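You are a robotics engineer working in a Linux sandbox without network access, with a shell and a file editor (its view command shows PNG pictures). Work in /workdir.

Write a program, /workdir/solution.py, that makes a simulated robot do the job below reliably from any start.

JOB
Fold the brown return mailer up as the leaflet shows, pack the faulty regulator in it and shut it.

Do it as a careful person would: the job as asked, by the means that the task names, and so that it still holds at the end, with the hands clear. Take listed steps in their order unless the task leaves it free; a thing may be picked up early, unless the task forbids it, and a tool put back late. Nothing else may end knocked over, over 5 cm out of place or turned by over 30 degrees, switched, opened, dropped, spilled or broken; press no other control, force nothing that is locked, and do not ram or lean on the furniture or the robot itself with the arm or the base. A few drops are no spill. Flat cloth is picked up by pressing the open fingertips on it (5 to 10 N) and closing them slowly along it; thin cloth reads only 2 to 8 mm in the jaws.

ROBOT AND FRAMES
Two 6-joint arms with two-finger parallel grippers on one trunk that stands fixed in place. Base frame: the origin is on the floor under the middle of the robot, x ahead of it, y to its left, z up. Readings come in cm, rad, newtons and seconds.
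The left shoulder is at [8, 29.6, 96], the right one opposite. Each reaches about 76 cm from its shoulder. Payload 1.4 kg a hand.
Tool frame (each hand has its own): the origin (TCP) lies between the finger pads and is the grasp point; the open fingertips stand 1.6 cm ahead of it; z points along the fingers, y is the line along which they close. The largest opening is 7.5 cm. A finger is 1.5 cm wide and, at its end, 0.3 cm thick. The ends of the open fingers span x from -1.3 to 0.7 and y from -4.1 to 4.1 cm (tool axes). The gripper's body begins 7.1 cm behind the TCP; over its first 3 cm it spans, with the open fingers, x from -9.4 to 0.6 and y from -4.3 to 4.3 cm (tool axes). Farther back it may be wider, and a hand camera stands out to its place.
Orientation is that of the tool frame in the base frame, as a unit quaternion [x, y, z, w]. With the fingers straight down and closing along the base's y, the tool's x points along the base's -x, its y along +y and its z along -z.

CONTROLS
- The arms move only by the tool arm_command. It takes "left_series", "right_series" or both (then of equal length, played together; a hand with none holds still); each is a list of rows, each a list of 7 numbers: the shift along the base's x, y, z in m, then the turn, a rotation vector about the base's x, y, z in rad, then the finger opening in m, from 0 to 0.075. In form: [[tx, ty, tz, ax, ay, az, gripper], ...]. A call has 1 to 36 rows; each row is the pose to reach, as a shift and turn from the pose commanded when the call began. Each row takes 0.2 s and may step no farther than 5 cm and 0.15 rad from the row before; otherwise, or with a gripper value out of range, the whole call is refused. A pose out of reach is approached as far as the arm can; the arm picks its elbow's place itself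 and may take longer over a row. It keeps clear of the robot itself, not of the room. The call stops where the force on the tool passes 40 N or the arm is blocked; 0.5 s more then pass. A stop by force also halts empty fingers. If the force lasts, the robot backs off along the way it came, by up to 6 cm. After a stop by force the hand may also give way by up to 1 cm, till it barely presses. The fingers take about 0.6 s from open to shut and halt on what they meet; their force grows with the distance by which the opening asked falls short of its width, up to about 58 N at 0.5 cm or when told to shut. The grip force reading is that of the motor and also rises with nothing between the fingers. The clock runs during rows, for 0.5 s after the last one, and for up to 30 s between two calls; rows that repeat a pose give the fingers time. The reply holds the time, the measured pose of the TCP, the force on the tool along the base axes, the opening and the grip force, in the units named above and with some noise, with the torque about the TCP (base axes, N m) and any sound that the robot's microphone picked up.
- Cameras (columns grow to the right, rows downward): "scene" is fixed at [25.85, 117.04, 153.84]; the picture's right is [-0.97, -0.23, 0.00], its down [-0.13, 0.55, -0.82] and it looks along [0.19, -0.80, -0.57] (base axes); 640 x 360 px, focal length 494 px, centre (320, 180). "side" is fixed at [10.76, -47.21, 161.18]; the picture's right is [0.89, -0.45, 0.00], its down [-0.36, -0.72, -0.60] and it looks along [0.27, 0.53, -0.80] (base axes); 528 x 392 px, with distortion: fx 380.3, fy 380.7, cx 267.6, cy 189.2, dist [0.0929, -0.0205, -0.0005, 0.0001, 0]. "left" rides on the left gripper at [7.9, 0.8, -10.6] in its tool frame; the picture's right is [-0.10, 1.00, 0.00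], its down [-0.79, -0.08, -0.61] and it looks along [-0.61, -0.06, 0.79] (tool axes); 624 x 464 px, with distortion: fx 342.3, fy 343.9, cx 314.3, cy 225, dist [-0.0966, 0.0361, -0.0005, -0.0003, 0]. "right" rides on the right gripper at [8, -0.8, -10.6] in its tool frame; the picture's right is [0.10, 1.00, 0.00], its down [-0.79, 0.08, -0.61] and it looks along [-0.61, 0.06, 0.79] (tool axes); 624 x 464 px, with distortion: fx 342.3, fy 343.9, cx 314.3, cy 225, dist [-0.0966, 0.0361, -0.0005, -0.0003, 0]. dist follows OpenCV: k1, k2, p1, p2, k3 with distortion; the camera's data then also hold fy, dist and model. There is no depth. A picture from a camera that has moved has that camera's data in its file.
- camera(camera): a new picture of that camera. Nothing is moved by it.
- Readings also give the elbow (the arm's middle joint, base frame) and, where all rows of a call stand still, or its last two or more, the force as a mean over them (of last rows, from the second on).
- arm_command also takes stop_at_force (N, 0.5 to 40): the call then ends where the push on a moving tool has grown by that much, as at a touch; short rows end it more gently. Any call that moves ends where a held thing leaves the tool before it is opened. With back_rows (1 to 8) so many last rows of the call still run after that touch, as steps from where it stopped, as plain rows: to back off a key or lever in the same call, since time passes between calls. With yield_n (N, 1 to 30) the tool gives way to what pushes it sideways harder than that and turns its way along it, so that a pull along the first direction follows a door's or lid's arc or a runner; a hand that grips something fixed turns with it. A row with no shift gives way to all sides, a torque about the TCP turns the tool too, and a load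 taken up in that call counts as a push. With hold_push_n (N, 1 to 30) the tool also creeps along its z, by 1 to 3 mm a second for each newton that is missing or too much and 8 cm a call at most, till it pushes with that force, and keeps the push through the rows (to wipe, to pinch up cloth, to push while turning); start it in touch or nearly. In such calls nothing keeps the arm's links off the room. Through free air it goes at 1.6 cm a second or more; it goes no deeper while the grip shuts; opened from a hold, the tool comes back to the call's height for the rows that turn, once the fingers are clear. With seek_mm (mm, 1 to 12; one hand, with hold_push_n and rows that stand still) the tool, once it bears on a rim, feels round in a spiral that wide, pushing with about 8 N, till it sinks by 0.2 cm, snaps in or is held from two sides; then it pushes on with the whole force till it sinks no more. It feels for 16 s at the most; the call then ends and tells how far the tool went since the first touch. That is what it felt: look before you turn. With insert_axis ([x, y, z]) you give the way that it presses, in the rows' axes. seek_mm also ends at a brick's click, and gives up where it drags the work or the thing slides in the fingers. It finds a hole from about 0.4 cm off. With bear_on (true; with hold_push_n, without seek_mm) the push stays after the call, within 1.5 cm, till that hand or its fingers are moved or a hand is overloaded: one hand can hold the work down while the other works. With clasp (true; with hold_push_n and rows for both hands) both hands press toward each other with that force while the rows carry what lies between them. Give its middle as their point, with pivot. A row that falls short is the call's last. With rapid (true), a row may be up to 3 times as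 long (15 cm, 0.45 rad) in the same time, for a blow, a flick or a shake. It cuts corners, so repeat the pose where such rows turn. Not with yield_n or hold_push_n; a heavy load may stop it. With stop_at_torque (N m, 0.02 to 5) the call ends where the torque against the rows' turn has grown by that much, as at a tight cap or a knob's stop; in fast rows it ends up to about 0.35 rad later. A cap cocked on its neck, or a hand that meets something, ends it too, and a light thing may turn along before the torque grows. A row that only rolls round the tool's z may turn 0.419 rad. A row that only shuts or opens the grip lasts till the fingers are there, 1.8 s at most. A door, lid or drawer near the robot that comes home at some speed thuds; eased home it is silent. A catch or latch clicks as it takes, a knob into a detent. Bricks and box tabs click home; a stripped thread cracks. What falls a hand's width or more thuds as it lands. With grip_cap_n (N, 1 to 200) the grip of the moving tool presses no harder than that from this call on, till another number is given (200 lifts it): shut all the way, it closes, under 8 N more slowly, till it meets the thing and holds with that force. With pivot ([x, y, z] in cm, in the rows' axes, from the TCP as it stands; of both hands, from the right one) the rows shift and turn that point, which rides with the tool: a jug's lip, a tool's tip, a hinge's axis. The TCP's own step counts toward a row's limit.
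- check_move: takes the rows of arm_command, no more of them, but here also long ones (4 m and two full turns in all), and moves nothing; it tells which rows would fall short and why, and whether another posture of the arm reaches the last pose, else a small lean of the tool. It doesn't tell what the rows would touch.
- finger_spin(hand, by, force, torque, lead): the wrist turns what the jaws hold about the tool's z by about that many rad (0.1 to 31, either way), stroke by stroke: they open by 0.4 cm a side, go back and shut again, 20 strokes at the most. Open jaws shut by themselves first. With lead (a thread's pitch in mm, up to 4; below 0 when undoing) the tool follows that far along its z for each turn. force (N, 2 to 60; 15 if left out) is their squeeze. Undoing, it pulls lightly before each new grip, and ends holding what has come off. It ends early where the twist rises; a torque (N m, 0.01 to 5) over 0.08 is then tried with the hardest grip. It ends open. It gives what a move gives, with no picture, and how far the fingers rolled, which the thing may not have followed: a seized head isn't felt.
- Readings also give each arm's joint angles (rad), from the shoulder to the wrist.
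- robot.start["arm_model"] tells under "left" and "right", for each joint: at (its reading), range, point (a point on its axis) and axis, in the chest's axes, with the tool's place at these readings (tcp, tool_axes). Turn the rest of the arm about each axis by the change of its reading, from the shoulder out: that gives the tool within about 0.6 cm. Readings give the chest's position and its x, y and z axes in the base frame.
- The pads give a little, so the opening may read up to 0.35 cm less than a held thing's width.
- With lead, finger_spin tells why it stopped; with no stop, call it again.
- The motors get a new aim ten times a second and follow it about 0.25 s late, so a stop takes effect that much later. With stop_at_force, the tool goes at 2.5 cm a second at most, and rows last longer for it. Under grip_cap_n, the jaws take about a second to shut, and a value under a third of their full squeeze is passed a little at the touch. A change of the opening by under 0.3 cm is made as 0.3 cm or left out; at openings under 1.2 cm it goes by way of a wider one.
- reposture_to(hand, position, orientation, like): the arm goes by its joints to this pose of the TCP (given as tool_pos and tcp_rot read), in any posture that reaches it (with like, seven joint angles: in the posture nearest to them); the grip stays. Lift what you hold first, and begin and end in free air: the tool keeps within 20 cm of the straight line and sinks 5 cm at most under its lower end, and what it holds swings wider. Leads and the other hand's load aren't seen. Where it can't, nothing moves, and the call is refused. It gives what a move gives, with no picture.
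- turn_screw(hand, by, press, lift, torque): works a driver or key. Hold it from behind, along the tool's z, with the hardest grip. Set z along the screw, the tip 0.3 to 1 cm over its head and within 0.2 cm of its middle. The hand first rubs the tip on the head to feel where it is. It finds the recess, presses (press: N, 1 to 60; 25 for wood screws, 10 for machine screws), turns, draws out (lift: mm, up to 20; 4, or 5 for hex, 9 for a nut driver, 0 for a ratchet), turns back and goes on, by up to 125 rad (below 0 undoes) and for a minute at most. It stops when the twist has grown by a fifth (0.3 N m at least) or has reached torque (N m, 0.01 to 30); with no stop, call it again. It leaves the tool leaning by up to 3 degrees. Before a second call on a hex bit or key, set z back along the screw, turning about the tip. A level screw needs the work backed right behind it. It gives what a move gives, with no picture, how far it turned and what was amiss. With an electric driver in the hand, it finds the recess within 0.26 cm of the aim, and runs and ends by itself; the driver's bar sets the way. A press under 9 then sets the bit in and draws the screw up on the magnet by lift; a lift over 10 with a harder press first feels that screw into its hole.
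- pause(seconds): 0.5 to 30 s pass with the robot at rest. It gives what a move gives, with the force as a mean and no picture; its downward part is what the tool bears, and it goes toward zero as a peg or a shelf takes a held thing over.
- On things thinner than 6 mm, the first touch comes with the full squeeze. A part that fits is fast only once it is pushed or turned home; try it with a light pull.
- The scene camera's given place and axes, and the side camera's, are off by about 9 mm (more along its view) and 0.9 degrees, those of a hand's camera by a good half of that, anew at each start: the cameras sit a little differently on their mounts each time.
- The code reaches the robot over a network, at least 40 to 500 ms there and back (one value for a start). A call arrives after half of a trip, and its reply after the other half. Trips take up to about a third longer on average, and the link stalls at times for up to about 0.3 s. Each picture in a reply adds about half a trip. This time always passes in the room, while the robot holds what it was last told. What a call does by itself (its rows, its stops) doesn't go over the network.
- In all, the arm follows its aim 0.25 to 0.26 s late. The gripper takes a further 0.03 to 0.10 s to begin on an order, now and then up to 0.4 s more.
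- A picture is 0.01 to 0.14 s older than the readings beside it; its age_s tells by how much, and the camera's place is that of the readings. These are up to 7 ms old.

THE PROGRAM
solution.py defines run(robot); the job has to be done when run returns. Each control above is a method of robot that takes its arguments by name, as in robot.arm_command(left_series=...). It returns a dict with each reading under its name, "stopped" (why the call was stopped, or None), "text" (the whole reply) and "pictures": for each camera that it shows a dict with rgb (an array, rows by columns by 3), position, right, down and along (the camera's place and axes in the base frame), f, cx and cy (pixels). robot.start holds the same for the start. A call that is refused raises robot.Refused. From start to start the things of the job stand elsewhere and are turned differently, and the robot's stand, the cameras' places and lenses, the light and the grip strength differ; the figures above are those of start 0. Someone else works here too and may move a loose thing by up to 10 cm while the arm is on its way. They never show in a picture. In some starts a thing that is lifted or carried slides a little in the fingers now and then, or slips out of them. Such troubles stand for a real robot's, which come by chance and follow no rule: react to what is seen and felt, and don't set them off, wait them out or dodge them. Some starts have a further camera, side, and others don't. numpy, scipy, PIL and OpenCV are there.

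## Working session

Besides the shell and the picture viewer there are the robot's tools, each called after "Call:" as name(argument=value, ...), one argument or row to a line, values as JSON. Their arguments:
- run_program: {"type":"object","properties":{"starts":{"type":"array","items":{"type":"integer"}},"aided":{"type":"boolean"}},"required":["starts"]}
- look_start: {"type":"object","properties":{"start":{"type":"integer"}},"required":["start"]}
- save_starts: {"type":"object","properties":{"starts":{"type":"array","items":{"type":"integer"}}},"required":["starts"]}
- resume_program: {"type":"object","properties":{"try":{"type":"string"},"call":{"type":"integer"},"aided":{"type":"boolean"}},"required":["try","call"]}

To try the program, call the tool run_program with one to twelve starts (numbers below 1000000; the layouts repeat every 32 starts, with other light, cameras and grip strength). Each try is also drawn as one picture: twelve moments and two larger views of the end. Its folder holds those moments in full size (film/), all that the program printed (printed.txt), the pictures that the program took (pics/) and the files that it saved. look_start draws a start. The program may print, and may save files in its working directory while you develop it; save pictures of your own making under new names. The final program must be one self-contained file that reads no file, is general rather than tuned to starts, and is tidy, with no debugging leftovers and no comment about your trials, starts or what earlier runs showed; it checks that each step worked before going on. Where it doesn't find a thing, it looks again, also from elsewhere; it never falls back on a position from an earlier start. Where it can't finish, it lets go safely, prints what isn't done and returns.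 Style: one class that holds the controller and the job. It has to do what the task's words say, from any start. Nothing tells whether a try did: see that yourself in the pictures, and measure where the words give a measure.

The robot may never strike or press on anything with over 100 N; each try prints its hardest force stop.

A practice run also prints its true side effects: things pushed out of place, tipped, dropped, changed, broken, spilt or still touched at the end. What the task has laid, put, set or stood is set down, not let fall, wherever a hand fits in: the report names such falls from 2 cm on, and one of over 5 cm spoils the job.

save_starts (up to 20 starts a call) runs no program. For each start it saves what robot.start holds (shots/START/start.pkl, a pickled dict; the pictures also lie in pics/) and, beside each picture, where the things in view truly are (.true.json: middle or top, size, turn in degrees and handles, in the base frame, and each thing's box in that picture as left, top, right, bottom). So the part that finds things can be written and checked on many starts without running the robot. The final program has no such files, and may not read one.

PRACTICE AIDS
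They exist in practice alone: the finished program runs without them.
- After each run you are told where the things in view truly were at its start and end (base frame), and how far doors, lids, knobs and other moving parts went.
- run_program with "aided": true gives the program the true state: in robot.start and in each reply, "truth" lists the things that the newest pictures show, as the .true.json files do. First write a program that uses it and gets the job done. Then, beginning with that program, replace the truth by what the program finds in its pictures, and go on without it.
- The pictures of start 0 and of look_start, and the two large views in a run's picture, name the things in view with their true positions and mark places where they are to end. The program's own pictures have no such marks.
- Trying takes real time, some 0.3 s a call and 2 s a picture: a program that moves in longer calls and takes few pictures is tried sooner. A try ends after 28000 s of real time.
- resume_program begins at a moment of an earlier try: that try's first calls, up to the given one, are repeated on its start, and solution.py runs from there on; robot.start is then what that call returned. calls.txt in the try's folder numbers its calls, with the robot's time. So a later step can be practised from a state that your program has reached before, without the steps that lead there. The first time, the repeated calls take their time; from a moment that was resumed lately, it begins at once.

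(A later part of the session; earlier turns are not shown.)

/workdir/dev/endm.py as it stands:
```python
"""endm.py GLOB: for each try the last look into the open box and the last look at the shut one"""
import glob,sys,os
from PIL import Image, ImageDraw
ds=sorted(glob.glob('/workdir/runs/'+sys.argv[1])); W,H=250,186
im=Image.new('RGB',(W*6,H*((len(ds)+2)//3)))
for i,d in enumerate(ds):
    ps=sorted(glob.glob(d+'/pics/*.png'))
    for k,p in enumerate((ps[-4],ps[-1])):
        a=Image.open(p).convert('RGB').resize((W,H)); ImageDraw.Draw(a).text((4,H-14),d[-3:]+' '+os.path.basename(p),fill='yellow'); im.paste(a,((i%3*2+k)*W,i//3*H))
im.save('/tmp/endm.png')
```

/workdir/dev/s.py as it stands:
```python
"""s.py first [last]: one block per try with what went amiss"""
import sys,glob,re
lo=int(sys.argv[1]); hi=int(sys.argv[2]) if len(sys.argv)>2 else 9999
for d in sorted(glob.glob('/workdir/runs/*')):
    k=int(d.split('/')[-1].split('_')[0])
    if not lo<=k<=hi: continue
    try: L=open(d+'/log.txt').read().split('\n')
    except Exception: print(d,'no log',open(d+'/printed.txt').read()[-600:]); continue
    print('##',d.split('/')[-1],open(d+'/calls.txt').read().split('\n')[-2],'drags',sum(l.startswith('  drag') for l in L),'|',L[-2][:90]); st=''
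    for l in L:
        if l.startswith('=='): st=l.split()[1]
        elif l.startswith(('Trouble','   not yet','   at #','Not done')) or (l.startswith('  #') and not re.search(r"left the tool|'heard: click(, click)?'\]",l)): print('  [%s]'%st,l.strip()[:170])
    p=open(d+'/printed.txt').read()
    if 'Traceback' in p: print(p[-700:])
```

```bash
cd /workdir; python3 dev/final.py; cp solution.py dev/final_164.py; rm -rf dev/src_c19; cp -r src dev/src_c19; diff dev/final_160.py dev/final_164.py
```

```text
1757 lines; longest 140 over 140: 0 unused: ['__init__', 'run']
344c344
<         self.holder, self.clicks, self.attempt = None, 0, 0
---
>         self.holder, self.clicks, self.attempt, self.deeper = None, 0, 0, dict.fromkeys(HANDS, 0.0)
656c656,659
<         """One stroke with fingertips pressed on the blank, which follows a good half of the way."""
---
>         """One stroke with fingertips pressed on the blank, which follows a good half of the way.
> 
>         A fingertip that the card has not held above its command goes deeper in the next stroke.
>         """
660,661c663,664
<             poses = [self.pressing_pose(hand, path[0], height, push) for height, push in ((5, 0), (0.8, 0), (0, 4), (0, force))]
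<             poses += [self.pressing_pose(hand, place, 0, force) for place in path[1:]]
---
>             poses = [self.pressing_pose(hand, path[0], height, push) for height, push in ((5, 0), (0.8, 0), (0, 4))]
>             poses += [self.pressing_pose(hand, place, -self.deeper[hand], force) for place in path]
668a672,674
>         for hand in ways:
>             if self.read(hand)[0][2] < self.aim[hand][0][2] + 0.15:
>                 self.deeper[hand] = min(self.deeper[hand] + 0.2, 0.8)
```

Call:
run_program(
  starts=[194,195,196,197,198,199],
)

```text
start 194: the program ran to its end; ended at 1065 s after 399 calls; force stops 0; side effects: none; picture: runs/164_start194/film.png
truly, at the start (base frame, cm): brown return mailer middle [40.7, 15.7, 74.1], turned -67.0 degrees; faulty regulator middle [46.0, -15.9, 76.0], turned 87.0 degrees; brown return mailer inside top [41.1, 15.8, 74.3], turned -67.0 degrees; brown return mailer left front ear middle [28.7, 22.9, 74.1], turned to -0.0 degrees (shut 90.0, open 0.0); brown return mailer front wall middle [33.1, 12.4, 74.1], turned to 0.0 degrees (shut 90.0, open 0.0); brown return mailer left outer wall middle [36.0, 26.7, 74.1], turned to -0.0 degrees (shut 90.0, open 0.0); brown return mailer left wall top middle [34.8, 29.4, 74.1], turned to 0.0 degrees (shut 90.0, open 0.0); brown return mailer left inner wall middle [33.6, 32.1, 74.1], turned to 0.0 degrees (shut 90.0, open 0.0); brown return mailer right front ear middle [37.8, 1.9, 74.1], turned to -0.0 degrees (shut 90.0, open 0.0); brown return mailer left back ear middle [43.7, 29.4, 74.1], turned to 0.0 degrees (shut 90.0, open 0.0); brown return mailer back wall middle [48.4, 18.9, 74.1], turned to -0.0 degrees (shut 90.0, open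 0.0); brown return mailer right outer wall middle [45.5, 4.6, 74.1], turned to -0.0 degrees (shut 90.0, open 0.0); brown return mailer right wall top middle [46.7, 1.9, 74.1], turned to 0.0 degrees (shut 90.0, open 0.0); regulator tray middle [46.0, -16.3, 74.7], turned 87.0 degrees; brown return mailer right back ear middle [52.8, 8.4, 74.1], turned to 0.0 degrees (shut 90.0, open 0.0); brown return mailer right inner wall middle [47.8, -0.8, 74.1], turned to 0.0 degrees (shut 90.0, open 0.0)
truly, at the end (base frame, cm): brown return mailer middle [40.1, 11.5, 74.1], turned -87.0 degrees; faulty regulator middle [40.4, 12.6, 75.9], turned 84.0 degrees; brown return mailer inside top [40.5, 11.6, 74.3], turned -87.0 degrees; brown return mailer left wall top middle [39.6, 20.5, 79.4], turned to 92.9 degrees (shut 90.0, open 0.0); brown return mailer left front ear middle [36.4, 20.3, 76.7], turned to 89.5 degrees (shut 90.0, open 0.0); brown return mailer left outer wall middle [39.6, 20.9, 76.8], turned to 89.5 degrees (shut 90.0, open 0.0); brown return mailer left inner wall middle [39.6, 20.2, 76.8], turned to 86.3 degrees (shut 90.0, open 0.0); brown return mailer left lid wing middle [39.6, 19.6, 77.3], turned to 92.3 degrees (shut 90.0, open 0.0); brown return mailer left back ear middle [42.7, 20.7, 76.6], turned to 89.5 degrees (shut 90.0, open 0.0); regulator tray middle [46.0, -16.3, 74.7], turned 87.0 degrees; brown return mailer lid middle [40.2, 11.5, 79.2], turned to 91.0 degrees (shut 90.0, open 0.0); brown return mailer front wall middle [34.4, 11.2, 76.8], turned to 89.1 degrees (shut 90.0, open 0.0); brown return mailer tuck flap middle [34.7, 11.2, 76.7], turned to 88.5 degrees (shut 90.0, open 0.0); brown return mailer back wall middle [45.7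, 11.9, 76.8], turned to 91.4 degrees (shut 90.0, open 0.0)
truly, parts that move: brown return mailer left front ear turns from 90 (shut) to 0 (open) degrees: -0 at the start, -0 to 162.6 on the way, 89.5 at the end; brown return mailer front wall turns from 90 (shut) to 0 (open) degrees: 0 at the start, 0 to 90.9 on the way, 89.1 at the end; brown return mailer left outer wall turns from 90 (shut) to 0 (open) degrees: -0 at the start, -0 to 90 on the way, 89.5 at the end; brown return mailer left wall top turns from 90 (shut) to 0 (open) degrees: 0 at the start, 0 to 98.2 on the way, 92.9 at the end; brown return mailer left inner wall turns from 90 (shut) to 0 (open) degrees: 0 at the start, 0 to 110.2 on the way, 86.3 at the end; brown return mailer right front ear turns from 90 (shut) to 0 (open) degrees: -0 at the start, -0 to 149.7 on the way, 89.5 at the end; brown return mailer left back ear turns from 90 (shut) to 0 (open) degrees: 0 at the start, -59.8 to 152.7 on the way, 89.5 at the end; brown return mailer back wall turns from 90 (shut) to 0 (open) degrees: -0 at the start, -0.1 to 155 on the way, 91.4 at the end
The regulator is packed and the mailer is shut.

start 195: the program ran to its end; ended at 1159 s after 411 calls; force stops 0; side effects: none; picture: runs/164_start195/film.png
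truly, at the start (base frame, cm): brown return mailer middle [47.6, 12.7, 74.1], turned -100.0 degrees; faulty regulator middle [58.3, -19.7, 76.0], turned 89.0 degrees; brown return mailer inside top [48.0, 12.6, 74.3], turned -100.0 degrees; brown return mailer front wall middle [39.5, 14.1, 74.1], turned to 0.0 degrees (shut 90.0, open 0.0); brown return mailer left front ear middle [41.6, 25.4, 74.1], turned to -0.0 degrees (shut 90.0, open 0.0); brown return mailer left outer wall middle [49.7, 24.5, 74.1], turned to -0.0 degrees (shut 90.0, open 0.0); brown return mailer left wall top middle [50.2, 27.4, 74.1], turned to 0.0 degrees (shut 90.0, open 0.0); brown return mailer right front ear middle [37.6, 2.8, 74.1], turned to -0.0 degrees (shut 90.0, open 0.0); brown return mailer left inner wall middle [50.7, 30.3, 74.1], turned to 0.0 degrees (shut 90.0, open 0.0); brown return mailer right outer wall middle [45.6, 0.8, 74.1], turned to -0.0 degrees (shut 90.0, open 0.0); brown return mailer back wall middle [55.8, 11.2, 74.1], turned to -0.0 degrees (shut 90.0, open 0.0); brown return mailer left back ear middle [57.7, 22.6, 74.1], turned to 0.0 degrees (shut 90.0, open 0.0); brown return mailer right wall top middle [45.1, -2.1, 74.1], turned to 0.0 degrees (shut 90.0, open 0.0); brown return mailer right inner wall middle [44.6, -5.0, 74.1], turned to 0.0 degrees (shut 90.0, open 0.0); brown return mailer right back ear middle [53.7, 0.0, 74.1], turned to 0.0 degrees (shut 90.0, open 0.0); brown return mailer lid middle [63.9, 9.8, 74.1], turned to -0.0 degrees (shut 90.0, open 0.0)
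truly, at the end (base frame, cm): brown return mailer middle [42.0, 10.6, 74.1], turned -90.0 degrees; faulty regulator middle [42.2, 10.8, 75.9], turned 92.0 degrees; brown return mailer left wall top middle [42.1, 19.6, 79.5], turned to 89.1 degrees (shut 90.0, open 0.0); brown return mailer left front ear middle [38.9, 19.7, 76.7], turned to 89.5 degrees (shut 90.0, open 0.0); brown return mailer left outer wall middle [42.1, 20.0, 76.8], turned to 89.5 degrees (shut 90.0, open 0.0); brown return mailer left inner wall middle [42.1, 19.3, 76.9], turned to 90.2 degrees (shut 90.0, open 0.0); brown return mailer left lid wing middle [42.1, 18.8, 77.3], turned to 91.2 degrees (shut 90.0, open 0.0); brown return mailer left back ear middle [45.2, 19.6, 76.6], turned to 89.5 degrees (shut 90.0, open 0.0); brown return mailer front wall middle [36.3, 10.7, 76.8], turned to 89.2 degrees (shut 90.0, open 0.0); brown return mailer tuck flap middle [36.6, 10.7, 76.7], turned to 88.4 degrees (shut 90.0, open 0.0); brown return mailer lid middle [42.1, 10.6, 79.2], turned to 91.2 degrees (shut 90.0, open 0.0); regulator tray middle [58.3, -20.1, 74.7], turned 89.0 degrees; brown return mailer back wall middle [47.6, 10.6, 76.8], turned to 91.2 degrees (shut 90.0, open 0.0)
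truly, parts that move: brown return mailer front wall turns from 90 (shut) to 0 (open) degrees: 0 at the start, 0 to 99.1 on the way, 89.2 at the end; brown return mailer left front ear turns from 90 (shut) to 0 (open) degrees: -0 at the start, -0 to 166 on the way, 89.5 at the end; brown return mailer left outer wall turns from 90 (shut) to 0 (open) degrees: -0 at the start, -0.2 to 90.5 on the way, 89.5 at the end; brown return mailer left wall top turns from 90 (shut) to 0 (open) degrees: 0 at the start, 0 to 98.9 on the way, 89.1 at the end; brown return mailer right front ear turns from 90 (shut) to 0 (open) degrees: -0 at the start, -0 to 161.4 on the way, 89.5 at the end; brown return mailer left inner wall turns from 90 (shut) to 0 (open) degrees: 0 at the start, 0 to 110.9 on the way, 90.2 at the end; brown return mailer right outer wall turns from 90 (shut) to 0 (open) degrees: -0 at the start, -0 to 90.5 on the way, 89.5 at the end; brown return mailer back wall turns from 90 (shut) to 0 (open) degrees: -0 at the start, -0.1 to 152.5 on the way, 91.2 at the end
The regulator is packed and the mailer is shut.

start 196: the program ran to its end; ended at 1087 s after 383 calls; force stops 0; side effects: none; picture: runs/164_start196/film.png
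truly, at the start (base frame, cm): brown return mailer middle [41.2, 6.1, 74.1], turned 28.0 degrees; faulty regulator middle [38.2, -22.0, 76.0], turned -94.0 degrees; brown return mailer inside top [41.0, 6.4, 74.3], turned 28.0 degrees; brown return mailer left back ear middle [27.3, 8.0, 74.1], turned to 0.0 degrees (shut 90.0, open 0.0); brown return mailer back wall middle [37.3, 13.4, 74.1], turned to -0.0 degrees (shut 90.0, open 0.0); brown return mailer left outer wall middle [30.6, 0.5, 74.1], turned to -0.0 degrees (shut 90.0, open 0.0); brown return mailer left lid wing middle [24.5, 16.0, 74.1], turned to 0.0 degrees (shut 90.0, open 0.0); brown return mailer left wall top middle [28.0, -0.9, 74.1], turned to 0.0 degrees (shut 90.0, open 0.0); brown return mailer lid middle [33.5, 20.6, 74.1], turned to -0.0 degrees (shut 90.0, open 0.0); brown return mailer left inner wall middle [25.4, -2.3, 74.1], turned to 0.0 degrees (shut 90.0, open 0.0); brown return mailer left front ear middle [34.9, -6.5, 74.1], turned to -0.0 degrees (shut 90.0, open 0.0); brown return mailer front wall middle [45.1, -1.2, 74.1], turned to 0.0 degrees (shut 90.0, open 0.0); brown return mailer tuck flap middle [29.9, 27.5, 74.1], turned to -0.0 degrees (shut 90.0, open 0.0); brown return mailer right back ear middle [47.5, 18.7, 74.1], turned to 0.0 degrees (shut 90.0, open 0.0); regulator tray middle [38.2, -21.6, 74.7], turned -94.0 degrees; brown return mailer right lid wing middle [42.4, 25.5, 74.1], turned to 0.0 degrees (shut 90.0, open 0.0)
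truly, at the end (base frame, cm): brown return mailer middle [41.3, 11.7, 74.1], turned -90.0 degrees; faulty regulator middle [41.9, 11.1, 75.9], turned -89.0 degrees; brown return mailer inside top [41.7, 11.7, 74.3], turned -90.0 degrees; regulator tray middle [38.2, -21.6, 74.7], turned -94.0 degrees; brown return mailer left wall top middle [41.3, 20.7, 79.4], turned to 92.2 degrees (shut 90.0, open 0.0); brown return mailer left front ear middle [38.1, 20.7, 76.7], turned to 89.5 degrees (shut 90.0, open 0.0); brown return mailer left outer wall middle [41.3, 21.1, 76.8], turned to 89.5 degrees (shut 90.0, open 0.0); brown return mailer left inner wall middle [41.3, 20.4, 76.8], turned to 87.1 degrees (shut 90.0, open 0.0); brown return mailer left lid wing middle [41.3, 19.7, 77.3], turned to 95.7 degrees (shut 90.0, open 0.0); brown return mailer left back ear middle [44.4, 20.7, 76.6], turned to 89.5 degrees (shut 90.0, open 0.0); brown return mailer front wall middle [35.6, 11.7, 76.8], turned to 89.1 degrees (shut 90.0, open 0.0); brown return mailer tuck flap middle [35.9, 11.7, 76.7], turned to 88.5 degrees (shut 90.0, open 0.0); brown return mailer lid middle [41.3, 11.7, 79.2], turned to 91.1 degrees (shut 90.0, open 0.0); brown return mailer back wall middle [46.9, 11.7, 76.8], turned to 91.3 degrees (shut 90.0, open 0.0)
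truly, parts that move: brown return mailer left back ear turns from 90 (shut) to 0 (open) degrees: 0 at the start, -51.9 to 149 on the way, 89.5 at the end; brown return mailer back wall turns from 90 (shut) to 0 (open) degrees: -0 at the start, -0.2 to 152.6 on the way, 91.3 at the end; brown return mailer left outer wall turns from 90 (shut) to 0 (open) degrees: -0 at the start, -0 to 90.5 on the way, 89.5 at the end; brown return mailer left lid wing turns from 90 (shut) to 0 (open) degrees: 0 at the start, 0 to 159.1 on the way, 95.7 at the end; brown return mailer left wall top turns from 90 (shut) to 0 (open) degrees: 0 at the start, -0.1 to 97.9 on the way, 92.2 at the end; brown return mailer lid turns from 90 (shut) to 0 (open) degrees: -0 at the start, -9 to 91.1 on the way, 91.1 at the end; brown return mailer left inner wall turns from 90 (shut) to 0 (open) degrees: 0 at the start, 0 to 101.7 on the way, 87.1 at the end; brown return mailer left front ear turns from 90 (shut) to 0 (open) degrees: -0 at the start, -0.1 to 162.8 on the way, 89.5 at the end
The regulator is packed and the mailer is shut.

start 197: the program ran to its end; ended at 1058 s after 386 calls; force stops 0; side effects: none; picture: runs/164_start197/film.png
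truly, at the start (base frame, cm): brown return mailer middle [49.9, 13.5, 74.1], turned 62.0 degrees; faulty regulator middle [49.7, -15.7, 76.0], turned 0.0 degrees; brown return mailer inside top [49.5, 13.7, 74.3], turned 62.0 degrees; brown return mailer left lid wing middle [30.5, 12.5, 74.1], turned to 0.0 degrees (shut 90.0, open 0.0); brown return mailer tuck flap middle [28.6, 25.0, 74.1], turned to -0.0 degrees (shut 90.0, open 0.0); brown return mailer lid middle [35.4, 21.3, 74.1], turned to -0.0 degrees (shut 90.0, open 0.0); brown return mailer left back ear middle [37.2, 7.3, 74.1], turned to 0.0 degrees (shut 90.0, open 0.0); brown return mailer back wall middle [42.6, 17.5, 74.1], turned to -0.0 degrees (shut 90.0, open 0.0); brown return mailer right lid wing middle [40.1, 30.3, 74.1], turned to 0.0 degrees (shut 90.0, open 0.0); brown return mailer right back ear middle [48.1, 27.5, 74.1], turned to 0.0 degrees (shut 90.0, open 0.0); brown return mailer left outer wall middle [44.2, 3.0, 74.1], turned to -0.0 degrees (shut 90.0, open 0.0); brown return mailer left wall top middle [42.8, 0.3, 74.1], turned to 0.0 degrees (shut 90.0, open 0.0); brown return mailer left inner wall middle [41.4, -2.3, 74.1], turned to 0.0 degrees (shut 90.0, open 0.0); brown return mailer right outer wall middle [55.6, 24.1, 74.1], turned to -0.0 degrees (shut 90.0, open 0.0); brown return mailer left front ear middle [51.6, -0.4, 74.1], turned to -0.0 degrees (shut 90.0, open 0.0); brown return mailer right wall top middle [57.0, 26.7, 74.1], turned to 0.0 degrees (shut 90.0, open 0.0)
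truly, at the end (base frame, cm): brown return mailer middle [40.2, 11.1, 74.1], turned -88.0 degrees; faulty regulator middle [40.4, 11.2, 75.9], turned 92.0 degrees; brown return mailer inside top [40.6, 11.1, 74.3], turned -88.0 degrees; brown return mailer left wall top middle [39.9, 20.1, 79.4], turned to 92.4 degrees (shut 90.0, open 0.0); brown return mailer left front ear middle [36.7, 20.0, 76.7], turned to 89.5 degrees (shut 90.0, open 0.0); brown return mailer left outer wall middle [39.9, 20.5, 76.8], turned to 89.5 degrees (shut 90.0, open 0.0); brown return mailer left inner wall middle [39.9, 19.8, 76.8], turned to 86.8 degrees (shut 90.0, open 0.0); brown return mailer left lid wing middle [39.9, 19.2, 77.3], turned to 93.8 degrees (shut 90.0, open 0.0); brown return mailer left back ear middle [43.0, 20.2, 76.6], turned to 89.5 degrees (shut 90.0, open 0.0); regulator tray middle [49.3, -15.7, 74.7], turned 0.0 degrees; brown return mailer lid middle [40.2, 11.1, 79.2], turned to 91.0 degrees (shut 90.0, open 0.0); brown return mailer front wall middle [34.5, 10.9, 76.8], turned to 89.1 degrees (shut 90.0, open 0.0); brown return mailer tuck flap middle [34.8, 10.9, 76.7], turned to 88.5 degrees (shut 90.0, open 0.0); brown return mailer back wall middle [45.8, 11.3, 76.8], turned to 91.4 degrees (shut 90.0, open 0.0)
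truly, parts that move: brown return mailer left lid wing turns from 90 (shut) to 0 (open) degrees: 0 at the start, 0 to 157.3 on the way, 93.8 at the end; brown return mailer tuck flap turns from 90 (shut) to 0 (open) degrees: -0 at the start, -0 to 129.1 on the way, 88.5 at the end; brown return mailer lid turns from 90 (shut) to 0 (open) degrees: -0 at the start, -9.3 to 91 on the way, 91 at the end; brown return mailer left back ear turns from 90 (shut) to 0 (open) degrees: 0 at the start, -51.2 to 145.6 on the way, 89.5 at the end; brown return mailer back wall turns from 90 (shut) to 0 (open) degrees: -0 at the start, -0.1 to 152.4 on the way, 91.4 at the end; brown return mailer right lid wing turns from 90 (shut) to 0 (open) degrees: 0 at the start, 0 to 154.9 on the way, 92.2 at the end; brown return mailer right back ear turns from 90 (shut) to 0 (open) degrees: 0 at the start, -51.2 to 151.7 on the way, 89.5 at the end; brown return mailer left outer wall turns from 90 (shut) to 0 (open) degrees: -0 at the start, -0.1 to 90.5 on the way, 89.5 at the end
The regulator is packed and the mailer is shut.

start 198: the program ran to its end; ended at 1053 s after 395 calls; force stops 0; side effects: none; picture: runs/164_start198/film.png
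truly, at the start (base frame, cm): brown return mailer middle [41.0, 11.3, 74.1], turned -53.0 degrees; faulty regulator middle [44.3, -23.3, 76.0], turned 34.0 degrees; brown return mailer inside top [41.4, 11.6, 74.3], turned -53.0 degrees; brown return mailer left front ear middle [27.6, 15.4, 74.1], turned to -0.0 degrees (shut 90.0, open 0.0); brown return mailer front wall middle [34.5, 6.3, 74.1], turned to 0.0 degrees (shut 90.0, open 0.0); brown return mailer left outer wall middle [33.7, 20.8, 74.1], turned to -0.0 degrees (shut 90.0, open 0.0); brown return mailer left wall top middle [31.9, 23.2, 74.1], turned to 0.0 degrees (shut 90.0, open 0.0); brown return mailer left inner wall middle [30.1, 25.5, 74.1], turned to 0.0 degrees (shut 90.0, open 0.0); brown return mailer left back ear middle [40.6, 25.4, 74.1], turned to 0.0 degrees (shut 90.0, open 0.0); brown return mailer back wall middle [47.6, 16.4, 74.1], turned to -0.0 degrees (shut 90.0, open 0.0); brown return mailer right front ear middle [41.5, -2.8, 74.1], turned to -0.0 degrees (shut 90.0, open 0.0); brown return mailer right outer wall middle [48.3, 1.8, 74.1], turned to -0.0 degrees (shut 90.0, open 0.0); brown return mailer right wall top middle [50.2, -0.6, 74.1], turned to 0.0 degrees (shut 90.0, open 0.0); brown return mailer left lid wing middle [48.0, 29.4, 74.1], turned to 0.0 degrees (shut 90.0, open 0.0); brown return mailer right back ear middle [54.5, 7.2, 74.1], turned to 0.0 degrees (shut 90.0, open 0.0); brown return mailer lid middle [54.1, 21.3, 74.1], turned to -0.0 degrees (shut 90.0, open 0.0)
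truly, at the end (base frame, cm): brown return mailer middle [42.8, 9.8, 74.1], turned -91.0 degrees; faulty regulator middle [42.9, 10.0, 75.9], turned 90.0 degrees; brown return mailer inside top [43.2, 9.8, 74.3], turned -91.0 degrees; regulator tray middle [43.9, -23.5, 74.7], turned 34.0 degrees; brown return mailer left wall top middle [43.0, 18.8, 79.4], turned to 92.3 degrees (shut 90.0, open 0.0); brown return mailer left front ear middle [39.8, 18.9, 76.7], turned to 89.5 degrees (shut 90.0, open 0.0); brown return mailer left outer wall middle [43.0, 19.2, 76.8], turned to 89.5 degrees (shut 90.0, open 0.0); brown return mailer left inner wall middle [43.0, 18.4, 76.8], turned to 87.0 degrees (shut 90.0, open 0.0); brown return mailer left lid wing middle [42.9, 17.9, 77.3], turned to 92.3 degrees (shut 90.0, open 0.0); brown return mailer left back ear middle [46.1, 18.8, 76.6], turned to 89.5 degrees (shut 90.0, open 0.0); brown return mailer front wall middle [37.1, 9.9, 76.8], turned to 89.1 degrees (shut 90.0, open 0.0); brown return mailer tuck flap middle [37.4, 9.9, 76.7], turned to 88.5 degrees (shut 90.0, open 0.0); brown return mailer lid middle [42.8, 9.8, 79.2], turned to 91.0 degrees (shut 90.0, open 0.0)
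truly, parts that move: brown return mailer left front ear turns from 90 (shut) to 0 (open) degrees: -0 at the start, -0 to 166.1 on the way, 89.5 at the end; brown return mailer front wall turns from 90 (shut) to 0 (open) degrees: 0 at the start, 0 to 96.1 on the way, 89.1 at the end; brown return mailer left outer wall turns from 90 (shut) to 0 (open) degrees: -0 at the start, -0 to 90.5 on the way, 89.5 at the end; brown return mailer left wall top turns from 90 (shut) to 0 (open) degrees: 0 at the start, 0 to 99 on the way, 92.3 at the end; brown return mailer left inner wall turns from 90 (shut) to 0 (open) degrees: 0 at the start, 0 to 101.4 on the way, 87 at the end; brown return mailer left back ear turns from 90 (shut) to 0 (open) degrees: 0 at the start, -46.6 to 149.8 on the way, 89.5 at the end; brown return mailer back wall turns from 90 (shut) to 0 (open) degrees: -0 at the start, -0.1 to 151.2 on the way, 91.4 at the end; brown return mailer right front ear turns from 90 (shut) to 0 (open) degrees: -0 at the start, -0 to 155.5 on the way, 89.5 at the end
The regulator is packed and the mailer is shut.

start 199: the program ran to its end; ended at 1050 s after 386 calls; force stops 0; side effects: none; picture: runs/164_start199/film.png
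truly, at the start (base frame, cm): brown return mailer middle [46.5, 20.9, 74.1], turned -17.0 degrees; faulty regulator middle [52.2, -13.7, 76.0], turned 155.0 degrees; brown return mailer inside top [46.7, 21.3, 74.3], turned -17.0 degrees; brown return mailer left wall top middle [32.2, 25.4, 74.1], turned to -0.0 degrees (shut 90.0, open 0.0); brown return mailer left outer wall middle [35.1, 24.5, 74.1], turned to -0.0 degrees (shut 90.0, open 0.0); brown return mailer left inner wall middle [29.4, 26.3, 74.1], turned to 0.0 degrees (shut 90.0, open 0.0); brown return mailer left front ear middle [33.2, 16.6, 74.1], turned to -0.0 degrees (shut 90.0, open 0.0); brown return mailer left back ear middle [38.1, 32.2, 74.1], turned to 0.0 degrees (shut 90.0, open 0.0); brown return mailer front wall middle [44.1, 13.0, 74.1], turned to 0.0 degrees (shut 90.0, open 0.0); brown return mailer back wall middle [49.0, 28.9, 74.1], turned to -0.0 degrees (shut 90.0, open 0.0); brown return mailer left lid wing middle [41.9, 39.8, 74.1], turned to 0.0 degrees (shut 90.0, open 0.0); brown return mailer lid middle [51.5, 36.6, 74.1], turned to -0.0 degrees (shut 90.0, open 0.0); brown return mailer right outer wall middle [58.0, 17.3, 74.1], turned to -0.0 degrees (shut 90.0, open 0.0); brown return mailer right front ear middle [55.0, 9.7, 74.1], turned to -0.0 degrees (shut 90.0, open 0.0); brown return mailer right back ear middle [59.9, 25.3, 74.1], turned to 0.0 degrees (shut 90.0, open 0.0); brown return mailer right wall top middle [60.8, 16.4, 74.1], turned to 0.0 degrees (shut 90.0, open 0.0)
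truly, at the end (base frame, cm): brown return mailer middle [40.1, 12.4, 74.1], turned -86.0 degrees; faulty regulator middle [40.6, 11.6, 75.9], turned -85.0 degrees; brown return mailer inside top [40.5, 12.4, 74.3], turned -86.0 degrees; brown return mailer left wall top middle [39.5, 21.4, 79.4], turned to 92.1 degrees (shut 90.0, open 0.0); brown return mailer left front ear middle [36.3, 21.2, 76.7], turned to 89.5 degrees (shut 90.0, open 0.0); brown return mailer left outer wall middle [39.4, 21.7, 76.8], turned to 89.5 degrees (shut 90.0, open 0.0); brown return mailer left inner wall middle [39.5, 21.0, 76.8], turned to 87.1 degrees (shut 90.0, open 0.0); brown return mailer left lid wing middle [39.5, 20.5, 77.3], turned to 91.1 degrees (shut 90.0, open 0.0); brown return mailer left back ear middle [42.6, 21.6, 76.6], turned to 89.5 degrees (shut 90.0, open 0.0); brown return mailer lid middle [40.1, 12.4, 79.2], turned to 91.0 degrees (shut 90.0, open 0.0); brown return mailer front wall middle [34.4, 12.0, 76.8], turned to 89.1 degrees (shut 90.0, open 0.0); brown return mailer tuck flap middle [34.7, 12.0, 76.7], turned to 88.5 degrees (shut 90.0, open 0.0); regulator tray middle [52.6, -13.9, 74.7], turned 155.0 degrees; brown return mailer back wall middle [45.6, 12.8, 76.8], turned to 91.4 degrees (shut 90.0, open 0.0)
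truly, parts that move: brown return mailer left wall top turns from 90 (shut) to 0 (open) degrees: -0 at the start, -0 to 98.2 on the way, 92.1 at the end; brown return mailer left outer wall turns from 90 (shut) to 0 (open) degrees: -0 at the start, -0 to 90.5 on the way, 89.5 at the end; brown return mailer left inner wall turns from 90 (shut) to 0 (open) degrees: 0 at the start, 0 to 110.7 on the way, 87.1 at the end; brown return mailer left front ear turns from 90 (shut) to 0 (open) degrees: -0 at the start, -0 to 166.5 on the way, 89.5 at the end; brown return mailer left back ear turns from 90 (shut) to 0 (open) degrees: 0 at the start, -53.8 to 147.6 on the way, 89.5 at the end; brown return mailer front wall turns from 90 (shut) to 0 (open) degrees: 0 at the start, 0 to 100.8 on the way, 89.1 at the end; brown return mailer back wall turns from 90 (shut) to 0 (open) degrees: -0 at the start, -0.1 to 153.2 on the way, 91.4 at the end; brown return mailer left lid wing turns from 90 (shut) to 0 (open) degrees: 0 at the start, 0 to 153.1 on the way, 91.1 at the end
The regulator is packed and the mailer is shut.
```

```bash
cd /workdir && cmp solution.py dev/final_164.py && echo same && wc solution.py && python3 dev/endm.py '164_*'
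```

```text
same
 1757 11989 95809 solution.py
```

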